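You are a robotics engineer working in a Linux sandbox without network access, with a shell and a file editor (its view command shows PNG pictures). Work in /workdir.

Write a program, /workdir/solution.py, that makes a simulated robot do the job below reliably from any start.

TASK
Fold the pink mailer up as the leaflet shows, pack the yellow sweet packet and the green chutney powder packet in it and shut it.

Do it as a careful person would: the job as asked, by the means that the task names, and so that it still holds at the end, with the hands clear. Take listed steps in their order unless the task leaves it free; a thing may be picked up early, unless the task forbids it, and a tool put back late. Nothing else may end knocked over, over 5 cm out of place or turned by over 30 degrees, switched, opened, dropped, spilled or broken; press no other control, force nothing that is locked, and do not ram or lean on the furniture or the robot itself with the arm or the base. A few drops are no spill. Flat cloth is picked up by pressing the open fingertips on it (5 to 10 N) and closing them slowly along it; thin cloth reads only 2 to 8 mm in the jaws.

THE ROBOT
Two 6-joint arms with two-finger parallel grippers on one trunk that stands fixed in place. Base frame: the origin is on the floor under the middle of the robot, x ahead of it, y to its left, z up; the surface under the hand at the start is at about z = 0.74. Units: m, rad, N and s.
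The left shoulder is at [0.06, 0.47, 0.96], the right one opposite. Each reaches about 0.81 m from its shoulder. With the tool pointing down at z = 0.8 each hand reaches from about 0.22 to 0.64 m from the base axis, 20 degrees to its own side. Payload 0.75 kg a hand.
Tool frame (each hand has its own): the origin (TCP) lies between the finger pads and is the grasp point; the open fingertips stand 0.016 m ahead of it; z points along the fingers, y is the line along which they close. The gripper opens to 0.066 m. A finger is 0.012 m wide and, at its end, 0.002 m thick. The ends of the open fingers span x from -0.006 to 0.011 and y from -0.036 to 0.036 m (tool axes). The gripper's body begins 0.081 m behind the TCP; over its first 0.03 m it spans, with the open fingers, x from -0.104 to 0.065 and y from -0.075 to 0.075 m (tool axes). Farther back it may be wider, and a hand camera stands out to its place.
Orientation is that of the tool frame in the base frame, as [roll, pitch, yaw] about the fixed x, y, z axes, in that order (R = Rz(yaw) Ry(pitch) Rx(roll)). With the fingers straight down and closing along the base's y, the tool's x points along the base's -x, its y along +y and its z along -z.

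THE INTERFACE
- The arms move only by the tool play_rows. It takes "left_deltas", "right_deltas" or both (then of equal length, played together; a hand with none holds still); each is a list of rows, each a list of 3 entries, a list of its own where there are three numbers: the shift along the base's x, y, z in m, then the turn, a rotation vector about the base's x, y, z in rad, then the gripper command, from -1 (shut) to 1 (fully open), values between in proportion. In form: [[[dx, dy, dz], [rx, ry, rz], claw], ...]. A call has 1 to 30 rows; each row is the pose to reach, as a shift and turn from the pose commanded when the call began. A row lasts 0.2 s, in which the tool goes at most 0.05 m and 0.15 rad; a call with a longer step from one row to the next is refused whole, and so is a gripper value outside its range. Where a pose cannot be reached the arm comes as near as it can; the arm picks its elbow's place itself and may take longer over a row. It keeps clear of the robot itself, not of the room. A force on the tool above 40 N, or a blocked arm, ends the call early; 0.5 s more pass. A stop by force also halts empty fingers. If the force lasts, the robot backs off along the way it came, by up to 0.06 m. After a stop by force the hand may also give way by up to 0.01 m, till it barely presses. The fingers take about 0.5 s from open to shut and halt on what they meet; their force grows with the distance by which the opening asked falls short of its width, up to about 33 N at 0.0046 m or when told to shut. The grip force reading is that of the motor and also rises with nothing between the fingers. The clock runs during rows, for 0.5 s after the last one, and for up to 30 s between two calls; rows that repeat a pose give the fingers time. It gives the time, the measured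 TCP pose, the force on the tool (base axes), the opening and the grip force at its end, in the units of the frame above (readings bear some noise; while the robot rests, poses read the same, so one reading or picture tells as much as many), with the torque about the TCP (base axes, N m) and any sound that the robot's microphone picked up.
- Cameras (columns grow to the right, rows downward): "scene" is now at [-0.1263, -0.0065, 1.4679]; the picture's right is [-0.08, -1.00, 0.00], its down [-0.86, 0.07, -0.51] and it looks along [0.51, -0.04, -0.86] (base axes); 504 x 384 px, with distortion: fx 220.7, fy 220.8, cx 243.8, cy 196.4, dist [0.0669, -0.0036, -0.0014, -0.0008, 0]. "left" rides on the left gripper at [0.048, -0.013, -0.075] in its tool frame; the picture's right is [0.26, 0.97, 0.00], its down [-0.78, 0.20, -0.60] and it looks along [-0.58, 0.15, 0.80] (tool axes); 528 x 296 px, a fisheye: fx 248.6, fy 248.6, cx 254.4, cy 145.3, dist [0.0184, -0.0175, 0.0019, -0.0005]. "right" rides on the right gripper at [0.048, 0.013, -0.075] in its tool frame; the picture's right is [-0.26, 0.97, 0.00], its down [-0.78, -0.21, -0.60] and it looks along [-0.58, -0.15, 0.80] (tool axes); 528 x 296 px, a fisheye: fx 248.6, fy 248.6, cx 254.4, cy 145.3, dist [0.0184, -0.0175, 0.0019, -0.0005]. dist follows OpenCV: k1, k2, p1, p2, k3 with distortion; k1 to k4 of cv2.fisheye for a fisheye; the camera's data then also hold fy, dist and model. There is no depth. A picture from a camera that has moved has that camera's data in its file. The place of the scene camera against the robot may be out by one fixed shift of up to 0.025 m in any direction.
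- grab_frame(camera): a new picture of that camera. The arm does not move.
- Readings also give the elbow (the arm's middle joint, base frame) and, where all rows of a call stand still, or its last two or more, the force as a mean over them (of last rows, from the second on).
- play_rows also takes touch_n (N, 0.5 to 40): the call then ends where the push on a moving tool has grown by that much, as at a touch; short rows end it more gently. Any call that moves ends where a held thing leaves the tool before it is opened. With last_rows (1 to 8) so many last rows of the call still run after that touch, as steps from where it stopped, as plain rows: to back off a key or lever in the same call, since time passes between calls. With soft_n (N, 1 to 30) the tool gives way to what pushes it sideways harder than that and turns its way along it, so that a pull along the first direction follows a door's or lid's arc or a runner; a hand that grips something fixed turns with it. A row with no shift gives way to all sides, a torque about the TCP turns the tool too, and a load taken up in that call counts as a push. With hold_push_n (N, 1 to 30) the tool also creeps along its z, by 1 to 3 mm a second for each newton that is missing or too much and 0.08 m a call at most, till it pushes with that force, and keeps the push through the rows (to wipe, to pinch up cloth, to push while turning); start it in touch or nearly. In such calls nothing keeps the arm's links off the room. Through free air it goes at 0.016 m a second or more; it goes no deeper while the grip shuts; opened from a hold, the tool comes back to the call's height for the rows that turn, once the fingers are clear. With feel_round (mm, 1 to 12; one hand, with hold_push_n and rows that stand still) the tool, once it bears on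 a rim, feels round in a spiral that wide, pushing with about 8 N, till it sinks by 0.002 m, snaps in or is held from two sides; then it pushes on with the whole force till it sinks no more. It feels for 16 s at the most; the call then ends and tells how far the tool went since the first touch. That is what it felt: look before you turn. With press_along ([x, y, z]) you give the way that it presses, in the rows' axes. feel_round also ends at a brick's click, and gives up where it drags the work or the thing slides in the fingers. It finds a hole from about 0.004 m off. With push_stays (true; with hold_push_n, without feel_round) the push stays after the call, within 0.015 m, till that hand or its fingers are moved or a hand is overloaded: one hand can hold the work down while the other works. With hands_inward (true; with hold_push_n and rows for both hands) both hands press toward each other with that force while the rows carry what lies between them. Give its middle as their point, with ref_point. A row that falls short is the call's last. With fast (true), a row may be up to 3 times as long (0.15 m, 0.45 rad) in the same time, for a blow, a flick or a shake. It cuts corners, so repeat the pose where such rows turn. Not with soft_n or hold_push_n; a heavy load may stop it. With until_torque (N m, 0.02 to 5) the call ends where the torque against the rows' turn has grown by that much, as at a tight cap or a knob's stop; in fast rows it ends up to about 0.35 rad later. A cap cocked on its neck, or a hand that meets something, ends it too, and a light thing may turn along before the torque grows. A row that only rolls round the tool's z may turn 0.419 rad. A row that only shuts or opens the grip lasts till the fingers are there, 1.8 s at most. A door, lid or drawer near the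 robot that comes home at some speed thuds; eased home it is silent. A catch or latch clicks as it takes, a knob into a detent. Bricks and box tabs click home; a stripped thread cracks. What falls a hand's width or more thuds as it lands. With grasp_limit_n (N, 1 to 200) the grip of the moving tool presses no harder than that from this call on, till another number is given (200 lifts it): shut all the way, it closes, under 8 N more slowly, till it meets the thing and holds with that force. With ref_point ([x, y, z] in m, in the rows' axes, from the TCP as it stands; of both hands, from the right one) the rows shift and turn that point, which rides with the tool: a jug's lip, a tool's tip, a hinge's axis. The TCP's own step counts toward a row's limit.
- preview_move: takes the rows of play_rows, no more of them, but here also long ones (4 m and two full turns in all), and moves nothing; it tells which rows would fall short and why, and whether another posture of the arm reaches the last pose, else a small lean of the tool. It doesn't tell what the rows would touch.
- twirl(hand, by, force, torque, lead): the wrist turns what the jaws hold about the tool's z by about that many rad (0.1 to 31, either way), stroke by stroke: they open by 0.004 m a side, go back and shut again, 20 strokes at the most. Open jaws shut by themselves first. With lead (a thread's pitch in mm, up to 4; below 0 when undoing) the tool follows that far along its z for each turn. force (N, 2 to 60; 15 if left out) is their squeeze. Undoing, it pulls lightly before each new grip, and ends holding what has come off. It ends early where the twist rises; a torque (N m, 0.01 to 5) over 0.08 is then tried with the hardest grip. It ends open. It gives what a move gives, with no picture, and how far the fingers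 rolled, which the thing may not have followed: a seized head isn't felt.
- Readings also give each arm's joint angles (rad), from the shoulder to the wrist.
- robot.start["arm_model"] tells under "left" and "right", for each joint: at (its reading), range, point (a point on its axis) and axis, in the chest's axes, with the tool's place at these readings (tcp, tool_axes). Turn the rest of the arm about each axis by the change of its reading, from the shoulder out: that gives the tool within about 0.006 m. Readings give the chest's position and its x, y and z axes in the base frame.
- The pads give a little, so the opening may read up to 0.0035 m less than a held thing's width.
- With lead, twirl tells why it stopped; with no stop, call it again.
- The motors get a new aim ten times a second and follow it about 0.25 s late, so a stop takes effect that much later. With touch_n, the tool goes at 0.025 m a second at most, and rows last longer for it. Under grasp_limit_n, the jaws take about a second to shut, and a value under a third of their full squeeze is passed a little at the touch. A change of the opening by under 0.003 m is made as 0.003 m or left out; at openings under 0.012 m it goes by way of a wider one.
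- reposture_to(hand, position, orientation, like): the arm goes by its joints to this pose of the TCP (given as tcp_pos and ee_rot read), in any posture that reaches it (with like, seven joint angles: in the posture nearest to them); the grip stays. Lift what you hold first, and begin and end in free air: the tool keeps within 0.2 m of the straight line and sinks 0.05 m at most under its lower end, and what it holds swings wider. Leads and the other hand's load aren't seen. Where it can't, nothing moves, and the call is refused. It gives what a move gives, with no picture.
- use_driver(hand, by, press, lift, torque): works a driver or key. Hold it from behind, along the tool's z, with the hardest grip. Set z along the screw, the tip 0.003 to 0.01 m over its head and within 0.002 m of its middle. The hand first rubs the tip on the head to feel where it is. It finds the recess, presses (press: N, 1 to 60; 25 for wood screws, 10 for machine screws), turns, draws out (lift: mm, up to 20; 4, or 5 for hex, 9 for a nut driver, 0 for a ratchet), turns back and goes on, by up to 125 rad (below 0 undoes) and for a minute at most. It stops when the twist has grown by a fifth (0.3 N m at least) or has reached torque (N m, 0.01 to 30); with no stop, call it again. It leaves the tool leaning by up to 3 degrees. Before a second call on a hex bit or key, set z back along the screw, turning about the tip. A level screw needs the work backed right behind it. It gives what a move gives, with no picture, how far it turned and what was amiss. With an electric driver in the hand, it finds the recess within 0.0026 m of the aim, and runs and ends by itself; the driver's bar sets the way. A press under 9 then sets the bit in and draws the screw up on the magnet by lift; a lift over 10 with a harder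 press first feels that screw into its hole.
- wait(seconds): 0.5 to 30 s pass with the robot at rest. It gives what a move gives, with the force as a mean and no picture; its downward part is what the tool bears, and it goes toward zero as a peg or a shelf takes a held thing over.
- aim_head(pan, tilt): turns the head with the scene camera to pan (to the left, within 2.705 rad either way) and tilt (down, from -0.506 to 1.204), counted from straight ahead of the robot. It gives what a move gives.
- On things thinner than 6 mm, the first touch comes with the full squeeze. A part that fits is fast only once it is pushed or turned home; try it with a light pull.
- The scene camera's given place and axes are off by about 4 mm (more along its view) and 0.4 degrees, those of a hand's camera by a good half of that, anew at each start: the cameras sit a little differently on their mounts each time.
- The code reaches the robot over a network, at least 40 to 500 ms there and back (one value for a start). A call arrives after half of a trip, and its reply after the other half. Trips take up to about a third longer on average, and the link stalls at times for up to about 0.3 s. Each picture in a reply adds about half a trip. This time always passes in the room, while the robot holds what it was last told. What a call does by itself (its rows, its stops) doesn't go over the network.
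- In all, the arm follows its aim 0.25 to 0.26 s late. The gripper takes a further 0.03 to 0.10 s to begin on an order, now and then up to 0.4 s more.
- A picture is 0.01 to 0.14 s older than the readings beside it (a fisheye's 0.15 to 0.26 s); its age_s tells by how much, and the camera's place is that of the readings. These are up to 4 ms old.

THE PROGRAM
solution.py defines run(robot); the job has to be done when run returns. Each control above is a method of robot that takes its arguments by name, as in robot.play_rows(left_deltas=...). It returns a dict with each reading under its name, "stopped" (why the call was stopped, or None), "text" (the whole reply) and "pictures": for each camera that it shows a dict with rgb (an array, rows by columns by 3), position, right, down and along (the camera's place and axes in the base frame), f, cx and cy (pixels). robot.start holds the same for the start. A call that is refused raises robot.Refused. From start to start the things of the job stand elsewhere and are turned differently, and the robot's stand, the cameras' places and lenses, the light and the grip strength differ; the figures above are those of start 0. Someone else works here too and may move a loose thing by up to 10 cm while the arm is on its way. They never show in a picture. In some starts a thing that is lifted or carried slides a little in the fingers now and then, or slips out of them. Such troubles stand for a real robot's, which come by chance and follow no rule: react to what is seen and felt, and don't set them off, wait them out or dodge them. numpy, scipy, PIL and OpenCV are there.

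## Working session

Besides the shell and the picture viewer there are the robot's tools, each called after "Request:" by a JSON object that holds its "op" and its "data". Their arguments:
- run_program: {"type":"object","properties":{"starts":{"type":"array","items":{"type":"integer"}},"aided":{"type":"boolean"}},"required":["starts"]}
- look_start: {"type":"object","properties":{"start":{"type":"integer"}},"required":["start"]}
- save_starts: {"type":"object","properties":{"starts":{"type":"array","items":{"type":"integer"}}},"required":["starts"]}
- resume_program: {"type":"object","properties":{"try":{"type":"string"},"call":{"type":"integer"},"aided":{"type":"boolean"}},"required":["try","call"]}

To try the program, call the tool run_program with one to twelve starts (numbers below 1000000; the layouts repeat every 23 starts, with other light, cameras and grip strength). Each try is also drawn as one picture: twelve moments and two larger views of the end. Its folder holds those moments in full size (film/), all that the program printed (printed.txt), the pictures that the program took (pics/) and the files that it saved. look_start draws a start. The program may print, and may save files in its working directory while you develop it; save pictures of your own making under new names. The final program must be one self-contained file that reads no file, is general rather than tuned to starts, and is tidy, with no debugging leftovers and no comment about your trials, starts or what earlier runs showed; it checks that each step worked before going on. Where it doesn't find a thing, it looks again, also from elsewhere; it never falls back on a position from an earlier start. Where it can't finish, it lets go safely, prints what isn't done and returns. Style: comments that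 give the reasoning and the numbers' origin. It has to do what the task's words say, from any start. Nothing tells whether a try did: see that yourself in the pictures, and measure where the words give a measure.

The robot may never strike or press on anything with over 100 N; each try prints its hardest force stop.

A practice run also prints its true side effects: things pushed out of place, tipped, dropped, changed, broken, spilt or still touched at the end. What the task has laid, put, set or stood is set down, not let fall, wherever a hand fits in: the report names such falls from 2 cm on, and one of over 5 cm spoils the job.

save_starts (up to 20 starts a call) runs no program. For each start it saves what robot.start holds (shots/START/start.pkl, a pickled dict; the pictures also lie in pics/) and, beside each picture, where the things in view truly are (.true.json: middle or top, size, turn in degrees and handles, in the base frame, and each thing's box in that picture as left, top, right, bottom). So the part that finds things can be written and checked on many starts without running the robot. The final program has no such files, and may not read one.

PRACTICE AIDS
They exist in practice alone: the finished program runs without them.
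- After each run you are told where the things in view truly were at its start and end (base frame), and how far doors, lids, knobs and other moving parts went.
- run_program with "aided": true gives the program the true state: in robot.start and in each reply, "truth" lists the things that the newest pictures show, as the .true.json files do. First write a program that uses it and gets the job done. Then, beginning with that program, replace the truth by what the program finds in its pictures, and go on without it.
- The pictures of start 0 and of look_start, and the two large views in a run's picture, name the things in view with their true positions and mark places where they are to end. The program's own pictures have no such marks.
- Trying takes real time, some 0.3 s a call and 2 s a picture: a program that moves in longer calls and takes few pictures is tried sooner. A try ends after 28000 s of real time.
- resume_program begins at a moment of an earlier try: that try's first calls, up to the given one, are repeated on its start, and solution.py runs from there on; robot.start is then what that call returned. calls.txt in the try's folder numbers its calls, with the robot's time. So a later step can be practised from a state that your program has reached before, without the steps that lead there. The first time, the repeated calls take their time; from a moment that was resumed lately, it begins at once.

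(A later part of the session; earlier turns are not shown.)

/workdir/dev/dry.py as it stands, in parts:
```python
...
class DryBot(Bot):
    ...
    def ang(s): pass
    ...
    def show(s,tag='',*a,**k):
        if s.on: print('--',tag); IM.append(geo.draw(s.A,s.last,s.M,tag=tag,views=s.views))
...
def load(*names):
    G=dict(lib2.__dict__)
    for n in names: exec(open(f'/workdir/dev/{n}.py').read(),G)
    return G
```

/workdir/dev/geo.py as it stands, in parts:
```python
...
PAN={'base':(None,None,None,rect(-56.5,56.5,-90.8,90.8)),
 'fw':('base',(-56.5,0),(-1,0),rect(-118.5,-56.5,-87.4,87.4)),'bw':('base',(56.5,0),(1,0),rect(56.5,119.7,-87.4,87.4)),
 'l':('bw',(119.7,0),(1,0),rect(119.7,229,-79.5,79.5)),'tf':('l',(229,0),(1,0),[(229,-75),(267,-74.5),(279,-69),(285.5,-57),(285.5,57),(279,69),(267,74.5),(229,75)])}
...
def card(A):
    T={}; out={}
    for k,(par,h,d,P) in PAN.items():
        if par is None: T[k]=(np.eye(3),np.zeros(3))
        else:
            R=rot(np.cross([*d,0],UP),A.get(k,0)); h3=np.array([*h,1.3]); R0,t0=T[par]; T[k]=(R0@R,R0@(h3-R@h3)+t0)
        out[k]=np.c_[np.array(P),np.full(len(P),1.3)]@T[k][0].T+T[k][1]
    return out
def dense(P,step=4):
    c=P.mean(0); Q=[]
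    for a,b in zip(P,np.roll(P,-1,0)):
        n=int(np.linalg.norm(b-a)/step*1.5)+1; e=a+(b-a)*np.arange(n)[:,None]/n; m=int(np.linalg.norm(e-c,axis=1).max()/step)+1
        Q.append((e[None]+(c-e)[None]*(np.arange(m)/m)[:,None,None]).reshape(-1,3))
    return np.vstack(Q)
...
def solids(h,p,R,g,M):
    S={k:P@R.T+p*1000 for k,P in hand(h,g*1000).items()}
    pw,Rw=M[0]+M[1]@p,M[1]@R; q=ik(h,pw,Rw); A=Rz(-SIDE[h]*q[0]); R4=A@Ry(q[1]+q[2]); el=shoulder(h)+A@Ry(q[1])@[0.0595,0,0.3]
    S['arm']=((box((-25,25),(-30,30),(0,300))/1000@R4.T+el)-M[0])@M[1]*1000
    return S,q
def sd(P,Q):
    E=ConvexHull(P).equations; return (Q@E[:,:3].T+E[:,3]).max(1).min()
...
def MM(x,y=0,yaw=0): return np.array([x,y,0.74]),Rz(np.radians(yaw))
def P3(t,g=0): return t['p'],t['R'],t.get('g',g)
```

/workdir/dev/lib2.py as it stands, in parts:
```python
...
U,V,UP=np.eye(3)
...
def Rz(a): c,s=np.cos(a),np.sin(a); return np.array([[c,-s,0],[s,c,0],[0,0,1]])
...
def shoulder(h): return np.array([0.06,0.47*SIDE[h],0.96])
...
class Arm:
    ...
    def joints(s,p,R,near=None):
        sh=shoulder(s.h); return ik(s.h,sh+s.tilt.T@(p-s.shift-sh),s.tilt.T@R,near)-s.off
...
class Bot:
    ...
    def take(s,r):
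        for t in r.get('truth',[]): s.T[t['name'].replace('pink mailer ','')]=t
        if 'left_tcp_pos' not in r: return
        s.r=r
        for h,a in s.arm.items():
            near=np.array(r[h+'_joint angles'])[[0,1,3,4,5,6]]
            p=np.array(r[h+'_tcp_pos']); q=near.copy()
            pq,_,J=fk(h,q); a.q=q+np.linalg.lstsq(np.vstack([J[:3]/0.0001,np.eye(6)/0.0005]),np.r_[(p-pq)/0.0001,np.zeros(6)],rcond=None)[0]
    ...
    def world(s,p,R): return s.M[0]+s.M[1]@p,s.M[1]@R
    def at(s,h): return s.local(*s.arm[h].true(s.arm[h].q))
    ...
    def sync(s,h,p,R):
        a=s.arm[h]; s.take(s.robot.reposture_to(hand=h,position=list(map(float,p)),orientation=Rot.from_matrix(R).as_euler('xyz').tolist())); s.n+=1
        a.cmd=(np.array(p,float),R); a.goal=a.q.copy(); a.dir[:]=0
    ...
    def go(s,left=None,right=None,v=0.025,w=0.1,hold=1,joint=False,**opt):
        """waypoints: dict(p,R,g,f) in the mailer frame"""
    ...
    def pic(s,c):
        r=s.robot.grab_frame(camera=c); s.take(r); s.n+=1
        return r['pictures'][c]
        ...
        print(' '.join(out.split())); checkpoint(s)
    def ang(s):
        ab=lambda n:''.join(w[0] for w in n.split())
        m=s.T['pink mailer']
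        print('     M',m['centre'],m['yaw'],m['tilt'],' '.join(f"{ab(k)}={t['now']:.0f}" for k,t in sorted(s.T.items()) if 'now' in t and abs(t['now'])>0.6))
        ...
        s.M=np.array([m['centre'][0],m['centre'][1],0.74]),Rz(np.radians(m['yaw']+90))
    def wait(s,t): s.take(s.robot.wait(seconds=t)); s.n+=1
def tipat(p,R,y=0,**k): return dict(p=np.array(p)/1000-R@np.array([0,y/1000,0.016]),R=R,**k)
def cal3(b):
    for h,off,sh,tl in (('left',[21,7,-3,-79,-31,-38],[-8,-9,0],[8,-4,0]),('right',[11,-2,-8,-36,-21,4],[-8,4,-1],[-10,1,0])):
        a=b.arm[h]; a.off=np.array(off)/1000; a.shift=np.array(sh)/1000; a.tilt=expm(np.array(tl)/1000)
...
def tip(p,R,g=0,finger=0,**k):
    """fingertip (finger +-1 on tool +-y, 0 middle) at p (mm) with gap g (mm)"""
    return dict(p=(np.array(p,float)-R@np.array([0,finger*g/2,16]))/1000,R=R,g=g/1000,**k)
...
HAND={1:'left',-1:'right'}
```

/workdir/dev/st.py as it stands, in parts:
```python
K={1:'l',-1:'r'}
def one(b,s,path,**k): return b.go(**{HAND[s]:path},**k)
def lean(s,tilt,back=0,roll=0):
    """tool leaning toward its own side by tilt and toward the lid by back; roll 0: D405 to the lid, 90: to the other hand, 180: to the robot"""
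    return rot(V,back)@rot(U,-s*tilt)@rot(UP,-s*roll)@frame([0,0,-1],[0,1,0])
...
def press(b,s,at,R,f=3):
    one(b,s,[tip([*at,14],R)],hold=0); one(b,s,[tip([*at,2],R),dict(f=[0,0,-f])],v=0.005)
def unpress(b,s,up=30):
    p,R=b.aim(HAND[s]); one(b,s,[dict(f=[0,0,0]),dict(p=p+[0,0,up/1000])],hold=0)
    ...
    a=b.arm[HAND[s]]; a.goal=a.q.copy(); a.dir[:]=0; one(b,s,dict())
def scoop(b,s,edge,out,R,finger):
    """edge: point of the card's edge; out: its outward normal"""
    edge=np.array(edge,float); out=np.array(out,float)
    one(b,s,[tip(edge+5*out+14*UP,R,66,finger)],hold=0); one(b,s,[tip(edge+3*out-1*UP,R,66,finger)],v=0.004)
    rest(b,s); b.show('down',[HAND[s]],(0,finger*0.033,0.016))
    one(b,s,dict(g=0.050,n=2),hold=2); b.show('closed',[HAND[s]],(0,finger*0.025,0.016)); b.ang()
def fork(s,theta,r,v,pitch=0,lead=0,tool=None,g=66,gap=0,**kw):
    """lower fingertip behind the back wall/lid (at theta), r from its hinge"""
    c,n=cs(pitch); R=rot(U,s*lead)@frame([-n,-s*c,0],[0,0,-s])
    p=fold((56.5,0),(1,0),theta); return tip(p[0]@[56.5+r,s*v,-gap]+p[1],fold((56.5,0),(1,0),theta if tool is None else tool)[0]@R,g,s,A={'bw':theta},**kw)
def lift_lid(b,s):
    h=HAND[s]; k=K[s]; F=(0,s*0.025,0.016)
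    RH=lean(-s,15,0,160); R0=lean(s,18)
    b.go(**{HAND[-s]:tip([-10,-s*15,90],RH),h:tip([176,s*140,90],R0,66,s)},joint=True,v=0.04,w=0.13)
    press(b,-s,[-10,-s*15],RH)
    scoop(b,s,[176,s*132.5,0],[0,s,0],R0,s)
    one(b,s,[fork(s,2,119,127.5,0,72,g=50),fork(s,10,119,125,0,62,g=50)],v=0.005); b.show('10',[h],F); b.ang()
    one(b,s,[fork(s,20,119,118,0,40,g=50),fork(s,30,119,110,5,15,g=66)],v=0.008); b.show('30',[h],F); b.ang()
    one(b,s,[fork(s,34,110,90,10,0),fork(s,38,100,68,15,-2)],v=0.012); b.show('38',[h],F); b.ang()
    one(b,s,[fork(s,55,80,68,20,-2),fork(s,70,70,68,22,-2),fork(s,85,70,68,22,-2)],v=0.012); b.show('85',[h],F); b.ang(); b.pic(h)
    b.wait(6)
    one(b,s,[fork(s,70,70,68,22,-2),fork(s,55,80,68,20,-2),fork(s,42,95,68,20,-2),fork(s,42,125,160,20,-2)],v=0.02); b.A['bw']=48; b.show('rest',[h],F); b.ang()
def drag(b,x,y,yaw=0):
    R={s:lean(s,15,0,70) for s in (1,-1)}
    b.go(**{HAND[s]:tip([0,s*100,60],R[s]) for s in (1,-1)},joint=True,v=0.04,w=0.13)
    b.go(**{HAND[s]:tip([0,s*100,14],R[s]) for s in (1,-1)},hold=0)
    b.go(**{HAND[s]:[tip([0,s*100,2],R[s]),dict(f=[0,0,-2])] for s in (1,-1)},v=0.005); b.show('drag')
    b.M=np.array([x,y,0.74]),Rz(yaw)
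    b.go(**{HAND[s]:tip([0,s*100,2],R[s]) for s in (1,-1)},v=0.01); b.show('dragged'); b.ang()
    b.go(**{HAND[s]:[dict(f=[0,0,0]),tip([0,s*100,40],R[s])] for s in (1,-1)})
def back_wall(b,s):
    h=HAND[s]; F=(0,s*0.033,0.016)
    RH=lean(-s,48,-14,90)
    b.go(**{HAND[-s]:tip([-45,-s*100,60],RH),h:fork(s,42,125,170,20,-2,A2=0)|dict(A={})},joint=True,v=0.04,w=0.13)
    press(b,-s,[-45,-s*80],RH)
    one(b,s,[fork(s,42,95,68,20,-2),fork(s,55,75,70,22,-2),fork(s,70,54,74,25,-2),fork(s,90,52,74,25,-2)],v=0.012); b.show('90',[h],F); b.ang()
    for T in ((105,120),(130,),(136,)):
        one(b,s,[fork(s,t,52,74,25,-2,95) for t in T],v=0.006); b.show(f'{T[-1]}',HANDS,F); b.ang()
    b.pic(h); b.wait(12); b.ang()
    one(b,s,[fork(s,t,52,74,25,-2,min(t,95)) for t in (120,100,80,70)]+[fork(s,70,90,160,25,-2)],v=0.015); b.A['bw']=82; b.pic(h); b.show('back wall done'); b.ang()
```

```bash
cd /workdir/dev; cat >> geo.py <<'E'
_C={}
def clear(As,h,t,M,others=(),skip=('base','tab'),reach=0.58):
    """least clearance (mm) of hand pose t against card states As, table, platform, other hand poses; joint margins in mm-like units"""
    p,R,g=P3(t); S,q=solids(h,p,R,g,M); out=[]
    key=repr(As)
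    if key not in _C: _C[key]={k:np.vstack([dense(card(A)[k],6) for A in As]) for k in PAN}
    C=_C[key]
    for k,P in S.items():
        E=ConvexHull(P).equations; lo,hi=P.min(0)-40,P.max(0)+40
        for n,Q in C.items():
            if k[0]=='f' and n in skip: continue
            Q=Q[((Q>lo)&(Q<hi)).all(1)]
            if len(Q): out.append(((Q@E[:,:3].T+E[:,3]).max(1).min()-1.3,k+'/'+n))
        if not(k[0]=='f' and 'tab' in skip): out.append((P[:,2].min()-3,k+'/tab'))
        if k!='arm':
            W=np.vstack([P,(P[:,None]+P[None]).reshape(-1,3)/2])/1000@M[1].T+M[0]; out.append((np.maximum(W[:,0]-0.18,W[:,2]-0.833).min()*1000-5,k+'/PLAT'))
    for ho,to in others:
        So=solids(ho,*P3(to),M)[0]; Q=np.vstack([np.vstack([P,(P[:,None]+P[None]).reshape(-1,3)/2]) for P in So.values()])
        for k,P in S.items(): out.append((sd(P,Q)-15,k+'/OTHER'))
    d=np.linalg.norm(M[0]+M[1]@(p-0.1997*R[:,2])-shoulder(h))
    out+=[((reach-d)*1000+10,'reach'),((2.95-abs(q[5]))*50,'q7'),((q[4]-0.15)*70,'q6'),((3.0-abs(q[3]))*50,'q5')]
    return min(out)
def search(f,x0,sig,n=400,seed=0):
    rg=np.random.default_rng(seed); x=np.array(x0,float); best=f(x); sig=np.array(sig,float)
    for i in range(n):
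        y=x+rg.normal(size=len(x))*sig*rg.choice([0.2,0.5,1,2]); v=f(y)
        if v[0]>best[0]: x,best=y,v
    print(x.round(),best); return x
E
cat > p3.py <<'E'
from dry import *
from geo import clear,search,MM
G=load('st'); lean=G['lean']; M=MM(0.38)
As=[{'bw':t} for t in (50,70,90,100,110,120,130,140)]
def f(x):
    if x[0]<-100 or x[1]>100: return (-99,'')
    return clear(As,'right',tip([x[0],-x[1],2.6],lean(-1,*x[2:])),M,skip=('base','tab','row','fw','rfe'))
for x0 in ([-45,80,48,-10,70],[-45,80,40,-20,150],[-50,90,30,-30,120]): search(f,x0,[5,5,5,5,10],250)
E
time python3 p3.py
```

```text
[-59.  93.  42. -22.  43.] (np.float64(13.941728936918585), 'q7')
[-36.  98.  42. -28. 163.] (np.float64(2.822002285298268), 'rail/tab')
[-43.  96.  20. -43.  98.] (np.float64(9.499905964880266), 'wr/PLAT')
real	0m19.857s
user	0m19.741s
sys	0m0.117s
```

```bash
cd /workdir/dev; cat > p3.py <<'E'
from dry import *
from geo import clear,search,MM
G=load('st'); lean=G['lean']; M=MM(0.375)
As=[{'bw':t} for t in (50,70,90,100,110,120,130,140)]
def f(x): return clear(As,'right',tip([-44,-x[0],2.6],lean(-1,*x[1:])),M,skip=('base','tab','row','fw','rfe')) if x[0]<97 else (-99,'')
search(f,[90,45,-22,45],[5,5,5,10],250)
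E
python3 p3.py
python3 - <<'E'
s=open('st.py').read()
a=s.index('def scoop'); e=s.index('def fork')
s=s[:a]+'''def finger_at(b,s,finger):
    p,R=b.at(HAND[s]); return 1000*p+R@[0,finger*b.r[HAND[s]+'_grip_width']*500,16]
def scoop(b,s,edge,out,R,finger,bite=5):
    """edge: point of the card's edge; out: its outward normal"""
    edge=np.array(edge,float); out=np.array(out,float); h=HAND[s]; a=b.arm[h]
    one(b,s,[tip(edge+6*out+14*UP,R,66,finger)],hold=0)
    for w in (-4,-7):
        one(b,s,[tip(edge+6*out+w*UP,R,66,finger)],v=0.004); at=finger_at(b,s,finger); print('touch',at.round(1))
        if at[2]>w+1 or DRY: break
    gap=(at-edge)@out; g=66-2*(gap+bite)
    t=tip(at-0.7*UP,R,66,finger); a.goal=a.joints(*b.world(t['p'],R),a.goal)
    one(b,s,tip(at-0.7*UP-(gap+bite)*out,R,g,finger,n=3),hold=2); b.show('closed',[h],(0,finger*g/2000,0.016)); b.ang()
    return g
'''+s[e:]
s=s.replace("R0=lean(s,18)","R0=lean(s,15)").replace("    scoop(b,s,[176,","    g=scoop(b,s,[176,").replace("fork(s,2,119,127.5,0,72,g=50),fork(s,10,119,125,0,62,g=50)","fork(s,2,119,127,0,75,g=g),fork(s,10,119,124,0,65,g=g)").replace("0,40,g=50)","0,40,g=g)")
s=s.replace("lean(-s,48,-14,90)","lean(-s,45,-22,45)").replace("[-45,-s*80]","[-44,-s*94]")
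open('st.py','w').write(s)
E
cd ..; ./mk lib2 st e6
```

```text
[ 91.  45. -25.  22.] (np.float64(10.030370138186793), 'd405/rlw')
```

Request:
{"op": "run_program", "data": {"starts": [3], "aided": true}}

```text
start 3: the program ran to its end; ended at 79 s after 33 calls; force stops 0; side effects: sweet box right side is still touched; picture: runs/016_start3/film.png
truly, at the start (base frame, m): pink mailer middle [0.334, -0.015, 0.741], turned -90.0 degrees; yellow sweet packet middle [0.421, 0.314, 0.751], turned 158.0 degrees; pink mailer inside top [0.338, -0.015, 0.743], turned -90.0 degrees; green chutney powder packet middle [0.551, -0.204, 0.749], turned -39.0 degrees; pink mailer left wall top middle [0.334, 0.143, 0.741], turned to 0.0 degrees (shut 90.0, open 0.0); pink mailer left inner wall middle [0.334, 0.177, 0.741], turned to 0.0 degrees (shut 90.0, open 0.0); pink mailer left back ear middle [0.421, 0.098, 0.741], turned to 0.0 degrees (shut 90.0, open 0.0); pink mailer left outer wall middle [0.334, 0.108, 0.741], turned to -0.0 degrees (shut 90.0, open 0.0); pink mailer left lid wing middle [0.509, 0.088, 0.741], turned to 0.0 degrees (shut 90.0, open 0.0); pink mailer left front ear middle [0.248, 0.098, 0.741], turned to -0.0 degrees (shut 90.0, open 0.0); pink mailer back wall middle [0.423, -0.015, 0.741], turned to -0.0 degrees (shut 90.0, open 0.0); pink mailer lid middle [0.509, -0.015, 0.741], turned to -0.0 degrees (shut 90.0, open 0.0); pink mailer front wall middle [0.247, -0.015, 0.741], turned to 0.0 degrees (shut 90.0, open 0.0); pink mailer tuck flap middle [0.592, -0.015, 0.741], turned to -0.0 degrees (shut 90.0, open 0.0); pink mailer right back ear middle [0.421, -0.127, 0.741], turned to 0.0 degrees (shut 90.0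, open 0.0); pink mailer right outer wall middle [0.334, -0.137, 0.741], turned to -0.0 degrees (shut 90.0, open 0.0)
truly, at the end (base frame, m): pink mailer middle [0.372, -0.002, 0.742], turned -91.0 degrees; yellow sweet packet middle [0.421, 0.314, 0.751], turned 158.0 degrees; pink mailer inside top [0.376, -0.002, 0.743], turned -91.0 degrees; green chutney powder packet middle [0.551, -0.204, 0.749], turned -39.0 degrees; pink mailer right front ear middle [0.283, -0.112, 0.742], turned to 0.0 degrees (shut 90.0, open 0.0); pink mailer right outer wall middle [0.37, -0.124, 0.741], turned to -0.0 degrees (shut 90.0, open 0.0); pink mailer right wall top middle [0.369, -0.159, 0.742], turned to 0.1 degrees (shut 90.0, open 0.0); pink mailer right inner wall middle [0.368, -0.193, 0.742], turned to 0.0 degrees (shut 90.0, open 0.0); pink mailer front wall middle [0.284, 0.0, 0.742], turned to 0.0 degrees (shut 90.0, open 0.0); pink mailer left inner wall middle [0.376, 0.19, 0.742], turned to 0.0 degrees (shut 90.0, open 0.0); pink mailer left wall top middle [0.375, 0.156, 0.742], turned to 0.1 degrees (shut 90.0, open 0.0); pink mailer left back ear middle [0.461, 0.109, 0.742], turned to 0.0 degrees (shut 90.0, open 0.0); pink mailer left outer wall middle [0.374, 0.121, 0.742], turned to -0.0 degrees (shut 90.0, open 0.0); pink mailer right back ear middle [0.457, -0.116, 0.742], turned to 0.1 degrees (shut 90.0, open 0.0); pink mailer back wall middle [0.46, -0.003, 0.742], turned to -0.0 degrees (shut 90.0, open 0.0); pink mailer left lid wing middle [0.549, 0.098, 0.742], turned to 0.2 degrees (shut 90.0, open 0.0)
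truly, parts that move: pink mailer left wall top turns from 90 (shut) to 0 (open) degrees: 0 at the start, 0 to 0.1 on the way, 0.1 at the end; pink mailer left inner wall turns from 90 (shut) to 0 (open) degrees: 0 at the start, 0 to 0 on the way, 0 at the end; pink mailer left back ear turns from 90 (shut) to 0 (open) degrees: 0 at the start, 0 to 0 on the way, 0 at the end; pink mailer left outer wall turns from 90 (shut) to 0 (open) degrees: -0 at the start, -0 to -0 on the way, -0 at the end; pink mailer left lid wing turns from 90 (shut) to 0 (open) degrees: 0 at the start, 0 to 0.2 on the way, 0.2 at the end; pink mailer left front ear turns from 90 (shut) to 0 (open) degrees: -0 at the start, -0 to -0 on the way, 0 at the end; pink mailer back wall turns from 90 (shut) to 0 (open) degrees: -0 at the start, -0 to -0 on the way, -0 at the end; pink mailer lid turns from 90 (shut) to 0 (open) degrees: -0 at the start, -0 to -0 on the way, -0 at the end
touch [175.3 137.7  -0.7]
[8] closed L [176.9 129.3 -0.8] e[1.5 1.8 0.6] f[-7 6 3] g46
     M [0.335, -0.015, 0.741] -91.0 0 
[9] 10 L [172.8 125.8 15.1] e[-1.3 -0.2 -4.7] f[ 4 -4 -2] g46
     M [0.335, -0.015, 0.741] -91.0 0 
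[10] 30 L [157.8 107.8 66.9] e[ 1.4 -0.2 0.5] f[-3 0 2] g66
     M [0.335, -0.015, 0.741] -91.0 0 
[11] 38 L [130.7 68.1 67.8] e[-0.5 -0.2 -0.3] f[-3 2 2] g66
     M [0.335, -0.015, 0.741] -91.0 0 
[12] 85 L [54.4 68.1 70.1] e[-1.5 -0.1 -1.6] f[ 3 -1 -2] g66
     M [0.335, -0.015, 0.741] -91.0 0 
[15] rest L [142.9 162. 85.8] e[-2. 1.7 -4.1] f[ 5 -2 -3] g66
     M [0.335, -0.015, 0.741] -91.0 0 
[19] drag L [ 0.6 100. 3.1] e[ 0.6 -0. 1. ] f[0 1 8] g0 R [ 0.6 -101.3 3.5] e[ 0.6 -1.3 1.5] f[-3 -4 15] g0
[20] dragged L [-7.6 94.8 3.1] e[-7.6 -5.2 1.1] f[-7 2 10] g0 R [ -4.4 -99.3 3.5] e[-4.5 0.7 1.5] f[-8 -7 13] g0
     M [0.37, -0.003, 0.741] -91.0 0 
     M [0.372, -0.002, 0.742] -91.0 0 
[22] x L [ 6.6 101.9 38.3] e[ 0.4 -0.2 -1.8] f[ 0 1 -2] g0 R [ 11.2 -98.1 40.8] e[ 1.5 -0.3 0.8] f[ 0 0 -2] g0
[26] 90 L [57.5 74.3 51.2] e[-0.3 0.3 -2.2] f[ 1 -1 -2] g66
     M [0.372, -0.002, 0.742] -91.0 0 
[27] 120 L [32.6 75. 47.1] e[0.9 1. 0.1] f[ 3 0 -3] g66 R [-67.6 -71.5 14.9] e[4.2 5.9 6.3] f[ 0 -1 11] g0
     M [0.372, -0.002, 0.742] -91.0 0 
[28] 130 L [24.4 74.3 42.1] e[0.3 0.4 0.1] f[1 0 1] g66 R [-67.6 -71.5 14.9] e[4.2 5.9 6.3] f[-1 -1 11] g0
     M [0.372, -0.002, 0.742] -91.0 0 
[29] 136 L [20.4 74.2 38.7] e[0.4 0.2 0.3] f[1 0 2] g66 R [-67.6 -71.5 14.9] e[4.2 5.9 6.3] f[-1 -1 11] g0
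     M [0.372, -0.002, 0.742] -91.0 0 
     M [0.372, -0.002, 0.742] -91.0 0 
[33] back wall done L [ 56. 162.5 93.9] e[-1.6 1.3 -2.8] f[ 4 -1 -3] g66 R [-39.6 -87.8 8.4] e[4.3 6.1 6.4] f[-1 -1 11] g0
     M [0.372, -0.002, 0.742] -91.0 0
```

```bash
cd /workdir/dev; python3 - <<'E'
s=open('lib2.py').read()
a=s.index("    def ang(s):"); e=s.index("    def wait(s,t)")
s=s[:a]+'''    def truepose(s):
        import sys; sys.path.insert(0,'/workdir/dev'); import geo
        ab=lambda n:''.join(w[0] for w in n.split()); P=[];Q=[]
        m=s.T['pink mailer']; c=np.array(m['centre'][:2]); yaw=np.radians(m['yaw']+90); num=den=0
        live=[t for t in s.live if 'pivot' in t and ab(t['name'].replace('pink mailer ','')) in('low','row','fw','bw')]
        ax=[np.arctan2(t['axis'][1],t['axis'][0]) for t in live]
        if ax: yaw+=np.mean([(a-yaw+np.pi/4)%(np.pi/2)-np.pi/4 for a in ax])
        return c,yaw
    def ang(s):
        ab=lambda n:''.join(w[0] for w in n.split())
        m=s.T['pink mailer']; c,yaw=s.truepose(); d=s.M[1].T@(np.r_[c,0.74]-s.M[0])*1000; live=[t['name'].replace('pink mailer ','') for t in s.live]
        print(f"     M {c} d({d[0]:.0f},{d[1]:.0f},{np.degrees(yaw-np.arctan2(s.M[1][1,0],s.M[1][0,0])):.1f})",'tilt %s'%m['tilt'] if m['tilt'] else '',' '.join(f"{ab(k)}={t['now']:.0f}"+'?'*(k not in live) for k,t in sorted(s.T.items()) if 'now' in t and abs(t['now'])>0.6))
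    def mailer(s):
        c,yaw=s.truepose(); s.M=np.r_[c,0.74],Rz(yaw)
'''+s[e:]
s=s.replace("        for t in r.get('truth',[]): s.T","        s.live=r.get('truth') or getattr(s,'live',[])\n        for t in r.get('truth',[]): s.T")
open('lib2.py','w').write(s)
s=open('st.py').read()
s=s.replace("    gap=(at-edge)@out;","    b.pic(h); b.ang(); gap=(at-edge)@out;").replace("g/2000,0.016)); b.ang()","g/2000,0.016)); b.pic(h); b.ang()").replace("bite=5","bite=9")
open('st.py','w').write(s)
E
cat > e6.py <<'E'
def run(robot):
    b=Bot(robot); cal3(b); b.mailer(); print([t for t in b.live if 'back wall' in t['name']])
    for s in (1,-1): b.sync(HAND[s],*b.world(np.array([0,s*0.16,0.2]),lean(s,10)))
    lift_lid(b,1)
E
cd ..; ./mk lib2 st e6
```

```text
(no output)
```

Request:
{"op": "run_program", "data": {"starts": [3], "aided": true}}

```text
start 3: the program ran to its end; ended at 37 s after 17 calls; force stops 0; side effects: sweet box is still touched; picture: runs/017_start3/film.png
truly, at the start (base frame, m): pink mailer middle [0.334, -0.015, 0.741], turned -90.0 degrees; yellow sweet packet middle [0.421, 0.314, 0.751], turned 158.0 degrees; pink mailer inside top [0.338, -0.015, 0.743], turned -90.0 degrees; green chutney powder packet middle [0.551, -0.204, 0.749], turned -39.0 degrees; pink mailer left wall top middle [0.334, 0.143, 0.741], turned to 0.0 degrees (shut 90.0, open 0.0); pink mailer left inner wall middle [0.334, 0.177, 0.741], turned to 0.0 degrees (shut 90.0, open 0.0); pink mailer left back ear middle [0.421, 0.098, 0.741], turned to 0.0 degrees (shut 90.0, open 0.0); pink mailer left outer wall middle [0.334, 0.108, 0.741], turned to -0.0 degrees (shut 90.0, open 0.0); pink mailer left lid wing middle [0.509, 0.088, 0.741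], turned to 0.0 degrees (shut 90.0, open 0.0); pink mailer left front ear middle [0.248, 0.098, 0.741], turned to -0.0 degrees (shut 90.0, open 0.0); pink mailer back wall middle [0.423, -0.015, 0.741], turned to -0.0 degrees (shut 90.0, open 0.0); pink mailer lid middle [0.509, -0.015, 0.741], turned to -0.0 degrees (shut 90.0, open 0.0); pink mailer front wall middle [0.247, -0.015, 0.741], turned to 0.0 degrees (shut 90.0, open 0.0); pink mailer tuck flap middle [0.592, -0.015, 0.741], turned to -0.0 degrees (shut 90.0, open 0.0); pink mailer right back ear middle [0.421, -0.127, 0.741], turned to 0.0 degrees (shut 90.0, open 0.0); pink mailer right outer wall middle [0.334, -0.137, 0.741], turned to -0.0 degrees (shut 90.0, open 0.0)
truly, at the end (base frame, m): pink mailer middle [0.335, -0.015, 0.741], turned -92.0 degrees; yellow sweet packet middle [0.421, 0.314, 0.751], turned 158.0 degrees; pink mailer inside top [0.339, -0.015, 0.743], turned -92.0 degrees; green chutney powder packet middle [0.551, -0.204, 0.749], turned -39.0 degrees; pink mailer front wall middle [0.247, -0.012, 0.742], turned to 0.0 degrees (shut 90.0, open 0.0); pink mailer back wall middle [0.423, -0.018, 0.741], turned to 0.0 degrees (shut 90.0, open 0.0); pink mailer right outer wall middle [0.331, -0.137, 0.742], turned to 0.0 degrees (shut 90.0, open 0.0); pink mailer right front ear middle [0.245, -0.125, 0.742], turned to 0.0 degrees (shut 90.0, open 0.0); pink mailer right back ear middle [0.418, -0.13, 0.742], turned to 0.0 degrees (shut 90.0, open 0.0); pink mailer left back ear middle [0.425, 0.095, 0.742], turned to 0.0 degrees (shut 90.0, open 0.0); pink mailer right wall top middle [0.33, -0.172, 0.742], turned to -0.0 degrees (shut 90.0, open 0.0); pink mailer left lid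 wing middle [0.513, 0.083, 0.742], turned to 0.0 degrees (shut 90.0, open 0.0); pink mailer left outer wall middle [0.339, 0.107, 0.741], turned to 0.0 degrees (shut 90.0, open 0.0); pink mailer left front ear middle [0.252, 0.1, 0.742], turned to 0.0 degrees (shut 90.0, open 0.0); pink mailer left inner wall middle [0.341, 0.177, 0.741], turned to 0.0 degrees (shut 90.0, open 0.0); pink mailer left wall top middle [0.34, 0.142, 0.741], turned to -0.0 degrees (shut 90.0, open 0.0)
truly, parts that move: pink mailer left wall top turns from 90 (shut) to 0 (open) degrees: 0 at the start, 0 to 0 on the way, -0 at the end; pink mailer left inner wall turns from 90 (shut) to 0 (open) degrees: 0 at the start, 0 to 0 on the way, 0 at the end; pink mailer left back ear turns from 90 (shut) to 0 (open) degrees: 0 at the start, 0 to 0 on the way, 0 at the end; pink mailer left outer wall turns from 90 (shut) to 0 (open) degrees: -0 at the start, -0 to -0 on the way, 0 at the end; pink mailer left lid wing turns from 90 (shut) to 0 (open) degrees: 0 at the start, 0 to 0 on the way, 0 at the end; pink mailer left front ear turns from 90 (shut) to 0 (open) degrees: -0 at the start, -0 to -0 on the way, 0 at the end; pink mailer back wall turns from 90 (shut) to 0 (open) degrees: -0 at the start, -0 to -0 on the way, 0 at the end; pink mailer lid turns from 90 (shut) to 0 (open) degrees: -0 at the start, -0 to -0 on the way, -0 at the end
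[{'name': 'pink mailer back wall', 'centre': [0.423, -0.015, 0.741], 'moves': 'turns', 'axis': [0.0, -1.0, 0.0], 'pivot': [0.391, -0.015, 0.741], 'now': -0.0, 'shut_open': [90.0, 0.0]}]
touch [176.  139.1  -0.7]
     M [ 0.334 -0.015] d(0,0,0.0)  
[9] closed L [179.2 126.5 -0.8] e[3.2 3. 0.5] f[-5 5 2] g35
     M [ 0.335 -0.015] d(1,0,-1.7)  
[11] 10 L [174.5 130.9 13.6] e[-0. 0.1 -4. ] f[ 4 -2 -2] g35
     M [ 0.335 -0.015] d(1,0,-1.7)  
[12] 30 L [158.4 107.4 67.4] e[ 2. -0.5 1. ] f[-1 1 1] g66
     M [ 0.335 -0.015] d(1,0,-1.7)  
[13] 38 L [131.2 67.9 68.2] e[-0. -0.4 0. ] f[-4 2 2] g66
     M [ 0.335 -0.015] d(1,0,-1.7)  
[14] 85 L [54.9 68.1 69.5] e[-1. -0.2 -2.1] f[ 3 0 -3] g66
     M [ 0.335 -0.015] d(1,0,-1.7)  
[17] rest L [142.6 161.5 86.2] e[-2.4 1.2 -3.8] f[ 4 -1 -2] g66
     M [ 0.335 -0.015] d(1,0,-1.7)
```

```bash
cd /workdir; python3 dev/sheet.py last 3 1
```

```text
/workdir/runs/017_start3 3
```

View /workdir/v/s.png

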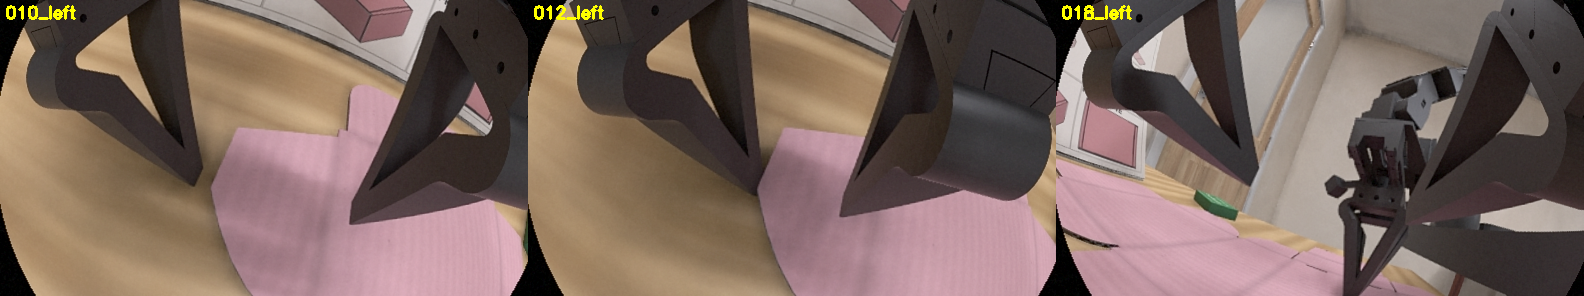

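```bash
cd /workdir/dev; python3 - <<'E'
s=open('st.py').read()
s=s.replace("    b.pic(h); b.ang(); gap=(at-edge)@out; g=66-2*(gap+bite)","    gap=(at-edge)@out; g=66-2*(gap+bite)/abs(R[:,1]@out)").replace("g/2000,0.016)); b.pic(h); b.ang()","g/2000,0.016)); b.ang()").replace("bite=9","bite=5")
s=s.replace("R0=lean(s,15)","R0=lean(s,35)")
a=s.index("    one(b,s,[fork(s,2,119"); e=s.index("    one(b,s,[fork(s,34")
s=s[:a]+'''    F=(0,s*g/2000,0.016)
    one(b,s,[fork(s,2,119,123,0,55,g=g),fork(s,6,119,118,0,50,g=g)],v=0.004); b.show('6',[h],F); b.pic(h); b.ang()
    one(b,s,[fork(s,12,119,112,0,40,g=g),fork(s,20,119,106,0,30,g=g),fork(s,30,119,100,5,12,g=66)],v=0.008); F=(0,s*0.033,0.016); b.show('30',[h],F); b.pic(h); b.ang()
'''+s[e:]
s=s.replace("fork(s,34,110,90,10,0)","fork(s,34,110,85,10,0)").replace("lean(-s,45,-22,45)","lean(-s,45,-25,25)").replace("[-44,-s*94]","[-44,-s*91]")
open('st.py','w').write(s)
E
cat > e6.py <<'E'
def run(robot):
    b=Bot(robot); cal3(b); b.mailer()
    for s in (1,-1): b.sync(HAND[s],*b.world(np.array([0,s*0.16,0.2]),lean(s,10)))
    lift_lid(b,1)
    if b.T['back wall']['now']<20: return
    unpress(b,-1,50); drag(b,0.386,0); b.pic('scene'); b.ang(); b.mailer(); b.show('x'); back_wall(b,1)
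E
cd ..; ./mk lib2 st e6
```

```text
(no output)
```

Request:
{"op": "run_program", "data": {"starts": [3], "aided": true}}

```text
start 3: the program ran to its end; ended at 36 s after 17 calls; force stops 0; side effects: sweet box is still touched; picture: runs/018_start3/film.png
truly, at the start (base frame, m): pink mailer middle [0.334, -0.015, 0.741], turned -90.0 degrees; yellow sweet packet middle [0.421, 0.314, 0.751], turned 158.0 degrees; pink mailer inside top [0.338, -0.015, 0.743], turned -90.0 degrees; green chutney powder packet middle [0.551, -0.204, 0.749], turned -39.0 degrees; pink mailer left wall top middle [0.334, 0.143, 0.741], turned to 0.0 degrees (shut 90.0, open 0.0); pink mailer left inner wall middle [0.334, 0.177, 0.741], turned to 0.0 degrees (shut 90.0, open 0.0); pink mailer left back ear middle [0.421, 0.098, 0.741], turned to 0.0 degrees (shut 90.0, open 0.0); pink mailer left outer wall middle [0.334, 0.108, 0.741], turned to -0.0 degrees (shut 90.0, open 0.0); pink mailer left lid wing middle [0.509, 0.088, 0.741], turned to 0.0 degrees (shut 90.0, open 0.0); pink mailer left front ear middle [0.248, 0.098, 0.741], turned to -0.0 degrees (shut 90.0, open 0.0); pink mailer back wall middle [0.423, -0.015, 0.741], turned to -0.0 degrees (shut 90.0, open 0.0); pink mailer lid middle [0.509, -0.015, 0.741], turned to -0.0 degrees (shut 90.0, open 0.0); pink mailer front wall middle [0.247, -0.015, 0.741], turned to 0.0 degrees (shut 90.0, open 0.0); pink mailer tuck flap middle [0.592, -0.015, 0.741], turned to -0.0 degrees (shut 90.0, open 0.0); pink mailer right back ear middle [0.421, -0.127, 0.741], turned to 0.0 degrees (shut 90.0, open 0.0); pink mailer right outer wall middle [0.334, -0.137, 0.741], turned to -0.0 degrees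 (shut 90.0, open 0.0)
truly, at the end (base frame, m): pink mailer middle [0.335, -0.015, 0.741], turned -91.0 degrees; yellow sweet packet middle [0.421, 0.314, 0.751], turned 158.0 degrees; pink mailer inside top [0.339, -0.015, 0.743], turned -91.0 degrees; green chutney powder packet middle [0.551, -0.204, 0.749], turned -39.0 degrees; pink mailer front wall middle [0.247, -0.014, 0.742], turned to 0.0 degrees (shut 90.0, open 0.0); pink mailer back wall middle [0.423, -0.016, 0.742], turned to 0.0 degrees (shut 90.0, open 0.0); pink mailer right outer wall middle [0.333, -0.137, 0.742], turned to 0.0 degrees (shut 90.0, open 0.0); pink mailer right front ear middle [0.247, -0.126, 0.742], turned to 0.0 degrees (shut 90.0, open 0.0); pink mailer right back ear middle [0.42, -0.128, 0.742], turned to 0.0 degrees (shut 90.0, open 0.0); pink mailer left back ear middle [0.423, 0.097, 0.742], turned to 0.0 degrees (shut 90.0, open 0.0); pink mailer right wall top middle [0.333, -0.172, 0.742], turned to -0.0 degrees (shut 90.0, open 0.0); pink mailer left lid wing middle [0.511, 0.086, 0.742], turned to -0.0 degrees (shut 90.0, open 0.0); pink mailer left outer wall middle [0.336, 0.108, 0.741], turned to 0.0 degrees (shut 90.0, open 0.0); pink mailer left front ear middle [0.25, 0.099, 0.742], turned to 0.0 degrees (shut 90.0, open 0.0); pink mailer left inner wall middle [0.337, 0.177, 0.742], turned to -0.0 degrees (shut 90.0, open 0.0); pink mailer left wall top middle [0.337, 0.143, 0.742], turned to -0.0 degrees (shut 90.0, open 0.0)
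truly, parts that move: pink mailer left wall top turns from 90 (shut) to 0 (open) degrees: 0 at the start, 0 to 0 on the way, -0 at the end; pink mailer left inner wall turns from 90 (shut) to 0 (open) degrees: 0 at the start, 0 to 0 on the way, -0 at the end; pink mailer left back ear turns from 90 (shut) to 0 (open) degrees: 0 at the start, 0 to 0 on the way, 0 at the end; pink mailer left outer wall turns from 90 (shut) to 0 (open) degrees: -0 at the start, -0 to -0 on the way, 0 at the end; pink mailer left lid wing turns from 90 (shut) to 0 (open) degrees: 0 at the start, 0 to 0 on the way, -0 at the end; pink mailer left front ear turns from 90 (shut) to 0 (open) degrees: -0 at the start, -0 to -0 on the way, 0 at the end; pink mailer back wall turns from 90 (shut) to 0 (open) degrees: -0 at the start, -0 to -0 on the way, 0 at the end; pink mailer lid turns from 90 (shut) to 0 (open) degrees: -0 at the start, -0 to -0 on the way, -0 at the end
touch [177.5 137.6   0.1]
[8] closed L [180.7 129.1 2.3] e[3.1 1.6 2.8] f[-5 4 4] g41
     M [ 0.335 -0.015] d(1,0,-0.6)  
[9] 6 L [176.8 121.2 9.3] e[ 1.8 3.2 -3.2] f[ 5 -2 -3] g41
     M [ 0.335 -0.015] d(1,0,-0.6)  
[11] 30 L [160.7 99.3 59.9] e[ 0.4 -0.7 0.2] f[-3 0 2] g66
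     M [ 0.335 -0.015] d(1,0,-0.6)  
[13] 38 L [133.1 67.9 62.2] e[-3. -0.1 0.4] f[-3 1 1] g66
     M [ 0.335 -0.015] d(1,0,-0.6)  
[14] 85 L [64. 68.6 70.1] e[ 0. 0.6 -0.9] f[ 3 -1 -2] g66
     M [ 0.335 -0.015] d(1,0,-0.6)  
[17] rest L [149.2 160.4 80.7] e[-1.1 0.5 -3.3] f[ 4 -2 -2] g66
     M [ 0.335 -0.015] d(1,0,-0.6)
```

```bash
cd /workdir; python3 dev/sheet.py last 3 0.9
```

```text
/workdir/runs/018_start3 3
```

View /workdir/v/s.png

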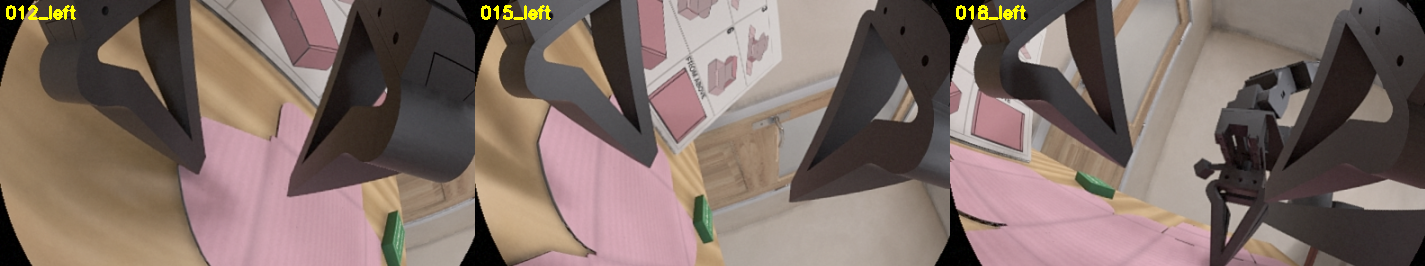

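```bash
cd /workdir/dev; cat > e7.py <<'E'
def trial(b,s,tilt,pre,mode,bite=5,u=176):
    h=HAND[s]; a=b.arm[h]; b.mailer(); R=lean(s,tilt); edge=np.array([u,s*132.2,0]); out=s*V; finger=s; k=K[s]
    yaw0=b.truepose()[1]
    def st(): 
        n='left' if s>0 else 'right'; p=finger_at(b,s,finger)-edge
        return f"({p@out:.1f},{p[2]:.1f}) y{np.degrees(b.truepose()[1]-yaw0)*3.2*s:.0f} f{np.array(b.r.get(h+'_mean force',b.r[h+'_force']))[1:].round().astype(int)} w{b.T[n+' lid wing']['now']:.0f}/{b.T['back wall']['now']:.0f} |"
    one(b,s,[tip(edge+7*out+14*UP,R,66,finger)],hold=0)
    one(b,s,[tip(edge+7*out-4*UP,R,66,finger)],v=0.004); at=finger_at(b,s,finger); o=st()
    gap=(at-edge)@out; g=66-2*(gap+bite)/abs(R[:,1]@out)
    t=tip(at-pre*UP,R,66,finger); a.goal=a.joints(*b.world(t['p'],R),a.goal)
    p=at-pre*UP-(gap+bite)*out
    if mode=='arm': g=66
    one(b,s,tip(p,R,g,finger,n=4),hold=2); o+=st()
    if mode=='jaw': one(b,s,[tip(p+(pre+3)*UP-5*out,R,g-10,finger,n=2)],hold=2); g-=10
    else: one(b,s,[tip(p+(pre+3)*UP-5*out,R,g,finger,n=2)],hold=2)
    o+=st()
    one(b,s,[tip(p+(pre+12)*UP-10*out,R,g,finger,n=2)],hold=2); o+=st()
    print(h[0],tilt,pre,mode,o)
    one(b,s,[tip(edge+12*out+14*UP,R,66,finger)],hold=0)
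def run(robot):
    b=Bot(robot); cal3(b); b.mailer()
    for s in (1,-1): b.sync(HAND[s],*b.world(np.array([0,s*0.16,0.2]),lean(s,10)))
    for s in (1,-1):
        b.mailer(); RH=lean(-s,15,0,160)
        b.go(**{HAND[-s]:tip([-10,-s*15,90],RH),HAND[s]:tip([176,s*140,90],lean(s,15),66,s)},joint=True,v=0.04,w=0.13)
        press(b,-s,[-10,-s*15],RH); b.pic(HAND[s]); b.show('hold')
        for tilt,pre,mode in ((10,2,'mix'),(10,2,'jaw'),(22,3,'mix'),(22,3,'jaw'),(35,4,'jaw'),(22,2,'arm')):
            if s<0 and tilt>30: continue
            trial(b,s,tilt,pre,mode)
        unpress(b,-s,80); one(b,s,tip([100,s*140,120],lean(s,15)))
E
cd ..; ./mk lib2 st e7
```

```text
(no output)
```

Request:
{"op": "run_program", "data": {"starts": [3], "aided": true}}

```text
start 3: the program crashed; ended at 83 s after 51 calls; force stops 1, the hardest at 42 N; side effects: sweet box right back ear is still touched; picture: runs/019_start3/film.png
truly, at the start (base frame, m): pink mailer middle [0.334, -0.015, 0.741], turned -90.0 degrees; yellow sweet packet middle [0.421, 0.314, 0.751], turned 158.0 degrees; pink mailer inside top [0.338, -0.015, 0.743], turned -90.0 degrees; green chutney powder packet middle [0.551, -0.204, 0.749], turned -39.0 degrees; pink mailer left wall top middle [0.334, 0.143, 0.741], turned to 0.0 degrees (shut 90.0, open 0.0); pink mailer left inner wall middle [0.334, 0.177, 0.741], turned to 0.0 degrees (shut 90.0, open 0.0); pink mailer left back ear middle [0.421, 0.098, 0.741], turned to 0.0 degrees (shut 90.0, open 0.0); pink mailer left outer wall middle [0.334, 0.108, 0.741], turned to -0.0 degrees (shut 90.0, open 0.0); pink mailer left lid wing middle [0.509, 0.088, 0.741], turned to 0.0 degrees (shut 90.0, open 0.0); pink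 mailer left front ear middle [0.248, 0.098, 0.741], turned to -0.0 degrees (shut 90.0, open 0.0); pink mailer back wall middle [0.423, -0.015, 0.741], turned to -0.0 degrees (shut 90.0, open 0.0); pink mailer lid middle [0.509, -0.015, 0.741], turned to -0.0 degrees (shut 90.0, open 0.0); pink mailer front wall middle [0.247, -0.015, 0.741], turned to 0.0 degrees (shut 90.0, open 0.0); pink mailer tuck flap middle [0.592, -0.015, 0.741], turned to -0.0 degrees (shut 90.0, open 0.0); pink mailer right back ear middle [0.421, -0.127, 0.741], turned to 0.0 degrees (shut 90.0, open 0.0); pink mailer right outer wall middle [0.334, -0.137, 0.741], turned to -0.0 degrees (shut 90.0, open 0.0)
truly, at the end (base frame, m): pink mailer middle [0.344, -0.017, 0.742], turned -98.0 degrees; yellow sweet packet middle [0.421, 0.314, 0.751], turned 158.0 degrees; pink mailer inside top [0.348, -0.017, 0.743], turned -98.0 degrees; green chutney powder packet middle [0.556, -0.208, 0.749], turned -40.0 degrees; pink mailer right back ear middle [0.414, -0.14, 0.741], turned to -0.0 degrees (shut 90.0, open 0.0); pink mailer back wall middle [0.431, -0.029, 0.741], turned to -0.0 degrees (shut 90.0, open 0.0); pink mailer right outer wall middle [0.327, -0.138, 0.742], turned to 0.0 degrees (shut 90.0, open 0.0); pink mailer left back ear middle [0.445, 0.083, 0.742], turned to 0.0 degrees (shut 90.0, open 0.0); pink mailer right wall top middle [0.322, -0.173, 0.742], turned to -0.0 degrees (shut 90.0, open 0.0); pink mailer right lid wing middle [0.503, -0.143, 0.742], turned to 0.1 degrees (shut 90.0, open 0.0); pink mailer left outer wall middle [0.361, 0.105, 0.742], turned to -0.0 degrees (shut 90.0, open 0.0); pink mailer left lid wing middle [0.531, 0.061, 0.742], turned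 to 1.0 degrees (shut 90.0, open 0.0); pink mailer lid middle [0.517, -0.041, 0.741], turned to 0.0 degrees (shut 90.0, open 0.0); pink mailer right inner wall middle [0.318, -0.207, 0.742], turned to -0.0 degrees (shut 90.0, open 0.0); pink mailer left wall top middle [0.365, 0.139, 0.742], turned to 0.0 degrees (shut 90.0, open 0.0); pink mailer left inner wall middle [0.37, 0.173, 0.742], turned to -0.0 degrees (shut 90.0, open 0.0)
truly, parts that move: pink mailer left wall top turns from 90 (shut) to 0 (open) degrees: 0 at the start, 0 to 0 on the way, 0 at the end; pink mailer left inner wall turns from 90 (shut) to 0 (open) degrees: 0 at the start, 0 to 0 on the way, -0 at the end; pink mailer left back ear turns from 90 (shut) to 0 (open) degrees: 0 at the start, 0 to 0 on the way, 0 at the end; pink mailer left outer wall turns from 90 (shut) to 0 (open) degrees: -0 at the start, -0 to -0 on the way, -0 at the end; pink mailer left lid wing turns from 90 (shut) to 0 (open) degrees: 0 at the start, -0.1 to 1.7 on the way, 1 at the end; pink mailer left front ear turns from 90 (shut) to 0 (open) degrees: -0 at the start, -0 to -0 on the way, 0 at the end; pink mailer back wall turns from 90 (shut) to 0 (open) degrees: -0 at the start, -0 to 0.1 on the way, -0 at the end; pink mailer lid turns from 90 (shut) to 0 (open) degrees: -0 at the start, -0 to -0 on the way, 0 at the end
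[ 2 -1] w1/0 |(-14.0,5.9) y-7 f[ 1 -2] w1/0 |
l 22 3 mix (6.1,-0.6) y0 f[4 7] w1/0 |(-2.2,-0.6) y-2 f[6 6] w0/0 |(-3.4,2.6) y-2 f[4 0] w2/0 |(-14.7,9.4) y-2 f[ 0 -2] w1/0 |
l 22 3 jaw (6.4,-0.8) y0 f[6 5] w1/0 |(-3.4,-0.6) y-4 f[4 4] w0/-0 |(-6.4,1.7) y-6 f[ 2 -1] w1/-0 |(-14.4,6.5) y-6 f[ 0 -2] w1/-0 |
l 35 4 jaw (6.5,-0.3) y0 f[1 2] w1/-0 |(-3.5,-0.1) y-2 f[4 4] w1/-0 |(-5.0,1.4) y-4 f[-1 -3] w2/0 |(-15.0,7.1) y-4 f[ 0 -2] w1/0 |
l 22 2 arm (5.6,-0.5) y0 f[4 3] w-0/0 |(-0.3,-0.8) y0 f[5 2] w-0/0 |(-0.9,0.2) y0 f[6 1] w1/0 |(-16.5,6.6) y-2 f[ 1 -2] w1/0 |
  >> ['stopped in row 16 (right hand): the arm was blocked (hand on the other arm); the commanded pose is now the measured one']
  >> ['stopped in row 10 (left hand): the arm was blocked (hand on the other arm); the commanded pose is now the measured one']
  >> ['left hand out of reach, approached as far as the arm can: row 23 (row 23: the arm would meet the other arm; short by 0.003 m and 0.017 rad)', 'stopped in row 24 (left hand): the arm was blocked (hand on the other arm); the commanded pose is now the measured one']
[48] hold L [84.1 71.8 68.8] e[-0. 0. 0.] f[ 1 -1 0] g0 R [-61.6 -13.3 52.9] e[-90.5 3.5 -37. ] f[-1 -2 0] g46
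  >> ['stopped in row 6 (right hand): the force on the tool passed its limit at 42 N (the readings are from after the stop); the commanded pose is now the measured one']
Traceback (most recent call last):
  File "solution.py", line 263, in run
    trial(b,s,tilt,pre,mode)
    ~~~~~^^^^^^^^^^^^^^^^^^^
  File "solution.py", line 247, in trial
    one(b,s,tip(p,R,g,finger,n=4),hold=2); o+=st()
    ~~~^^^^^^^^^^^^^^^^^^^^^^^^^^^^^^^^^^
  File "solution.py", line 175, in one
    def one(b,s,path,**k): return b.go(**{HAND[s]:path},**k)
                                  ~~~~^^^^^^^^^^^^^^^^^^^^^^
  File "solution.py", line 116, in go
    return s.send(orders,**opt)
           ~~~~~~^^^^^^^^^^^^^^
  File "solution.py", line 82, in send
    s.take(s.robot.play_rows(**kw,**opt)); s.n+=1
           ~~~~~~~~~~~~~~~~~^^^^^^^^^^^^
Refused: row 1 steps farther than a row can; nothing moved
```

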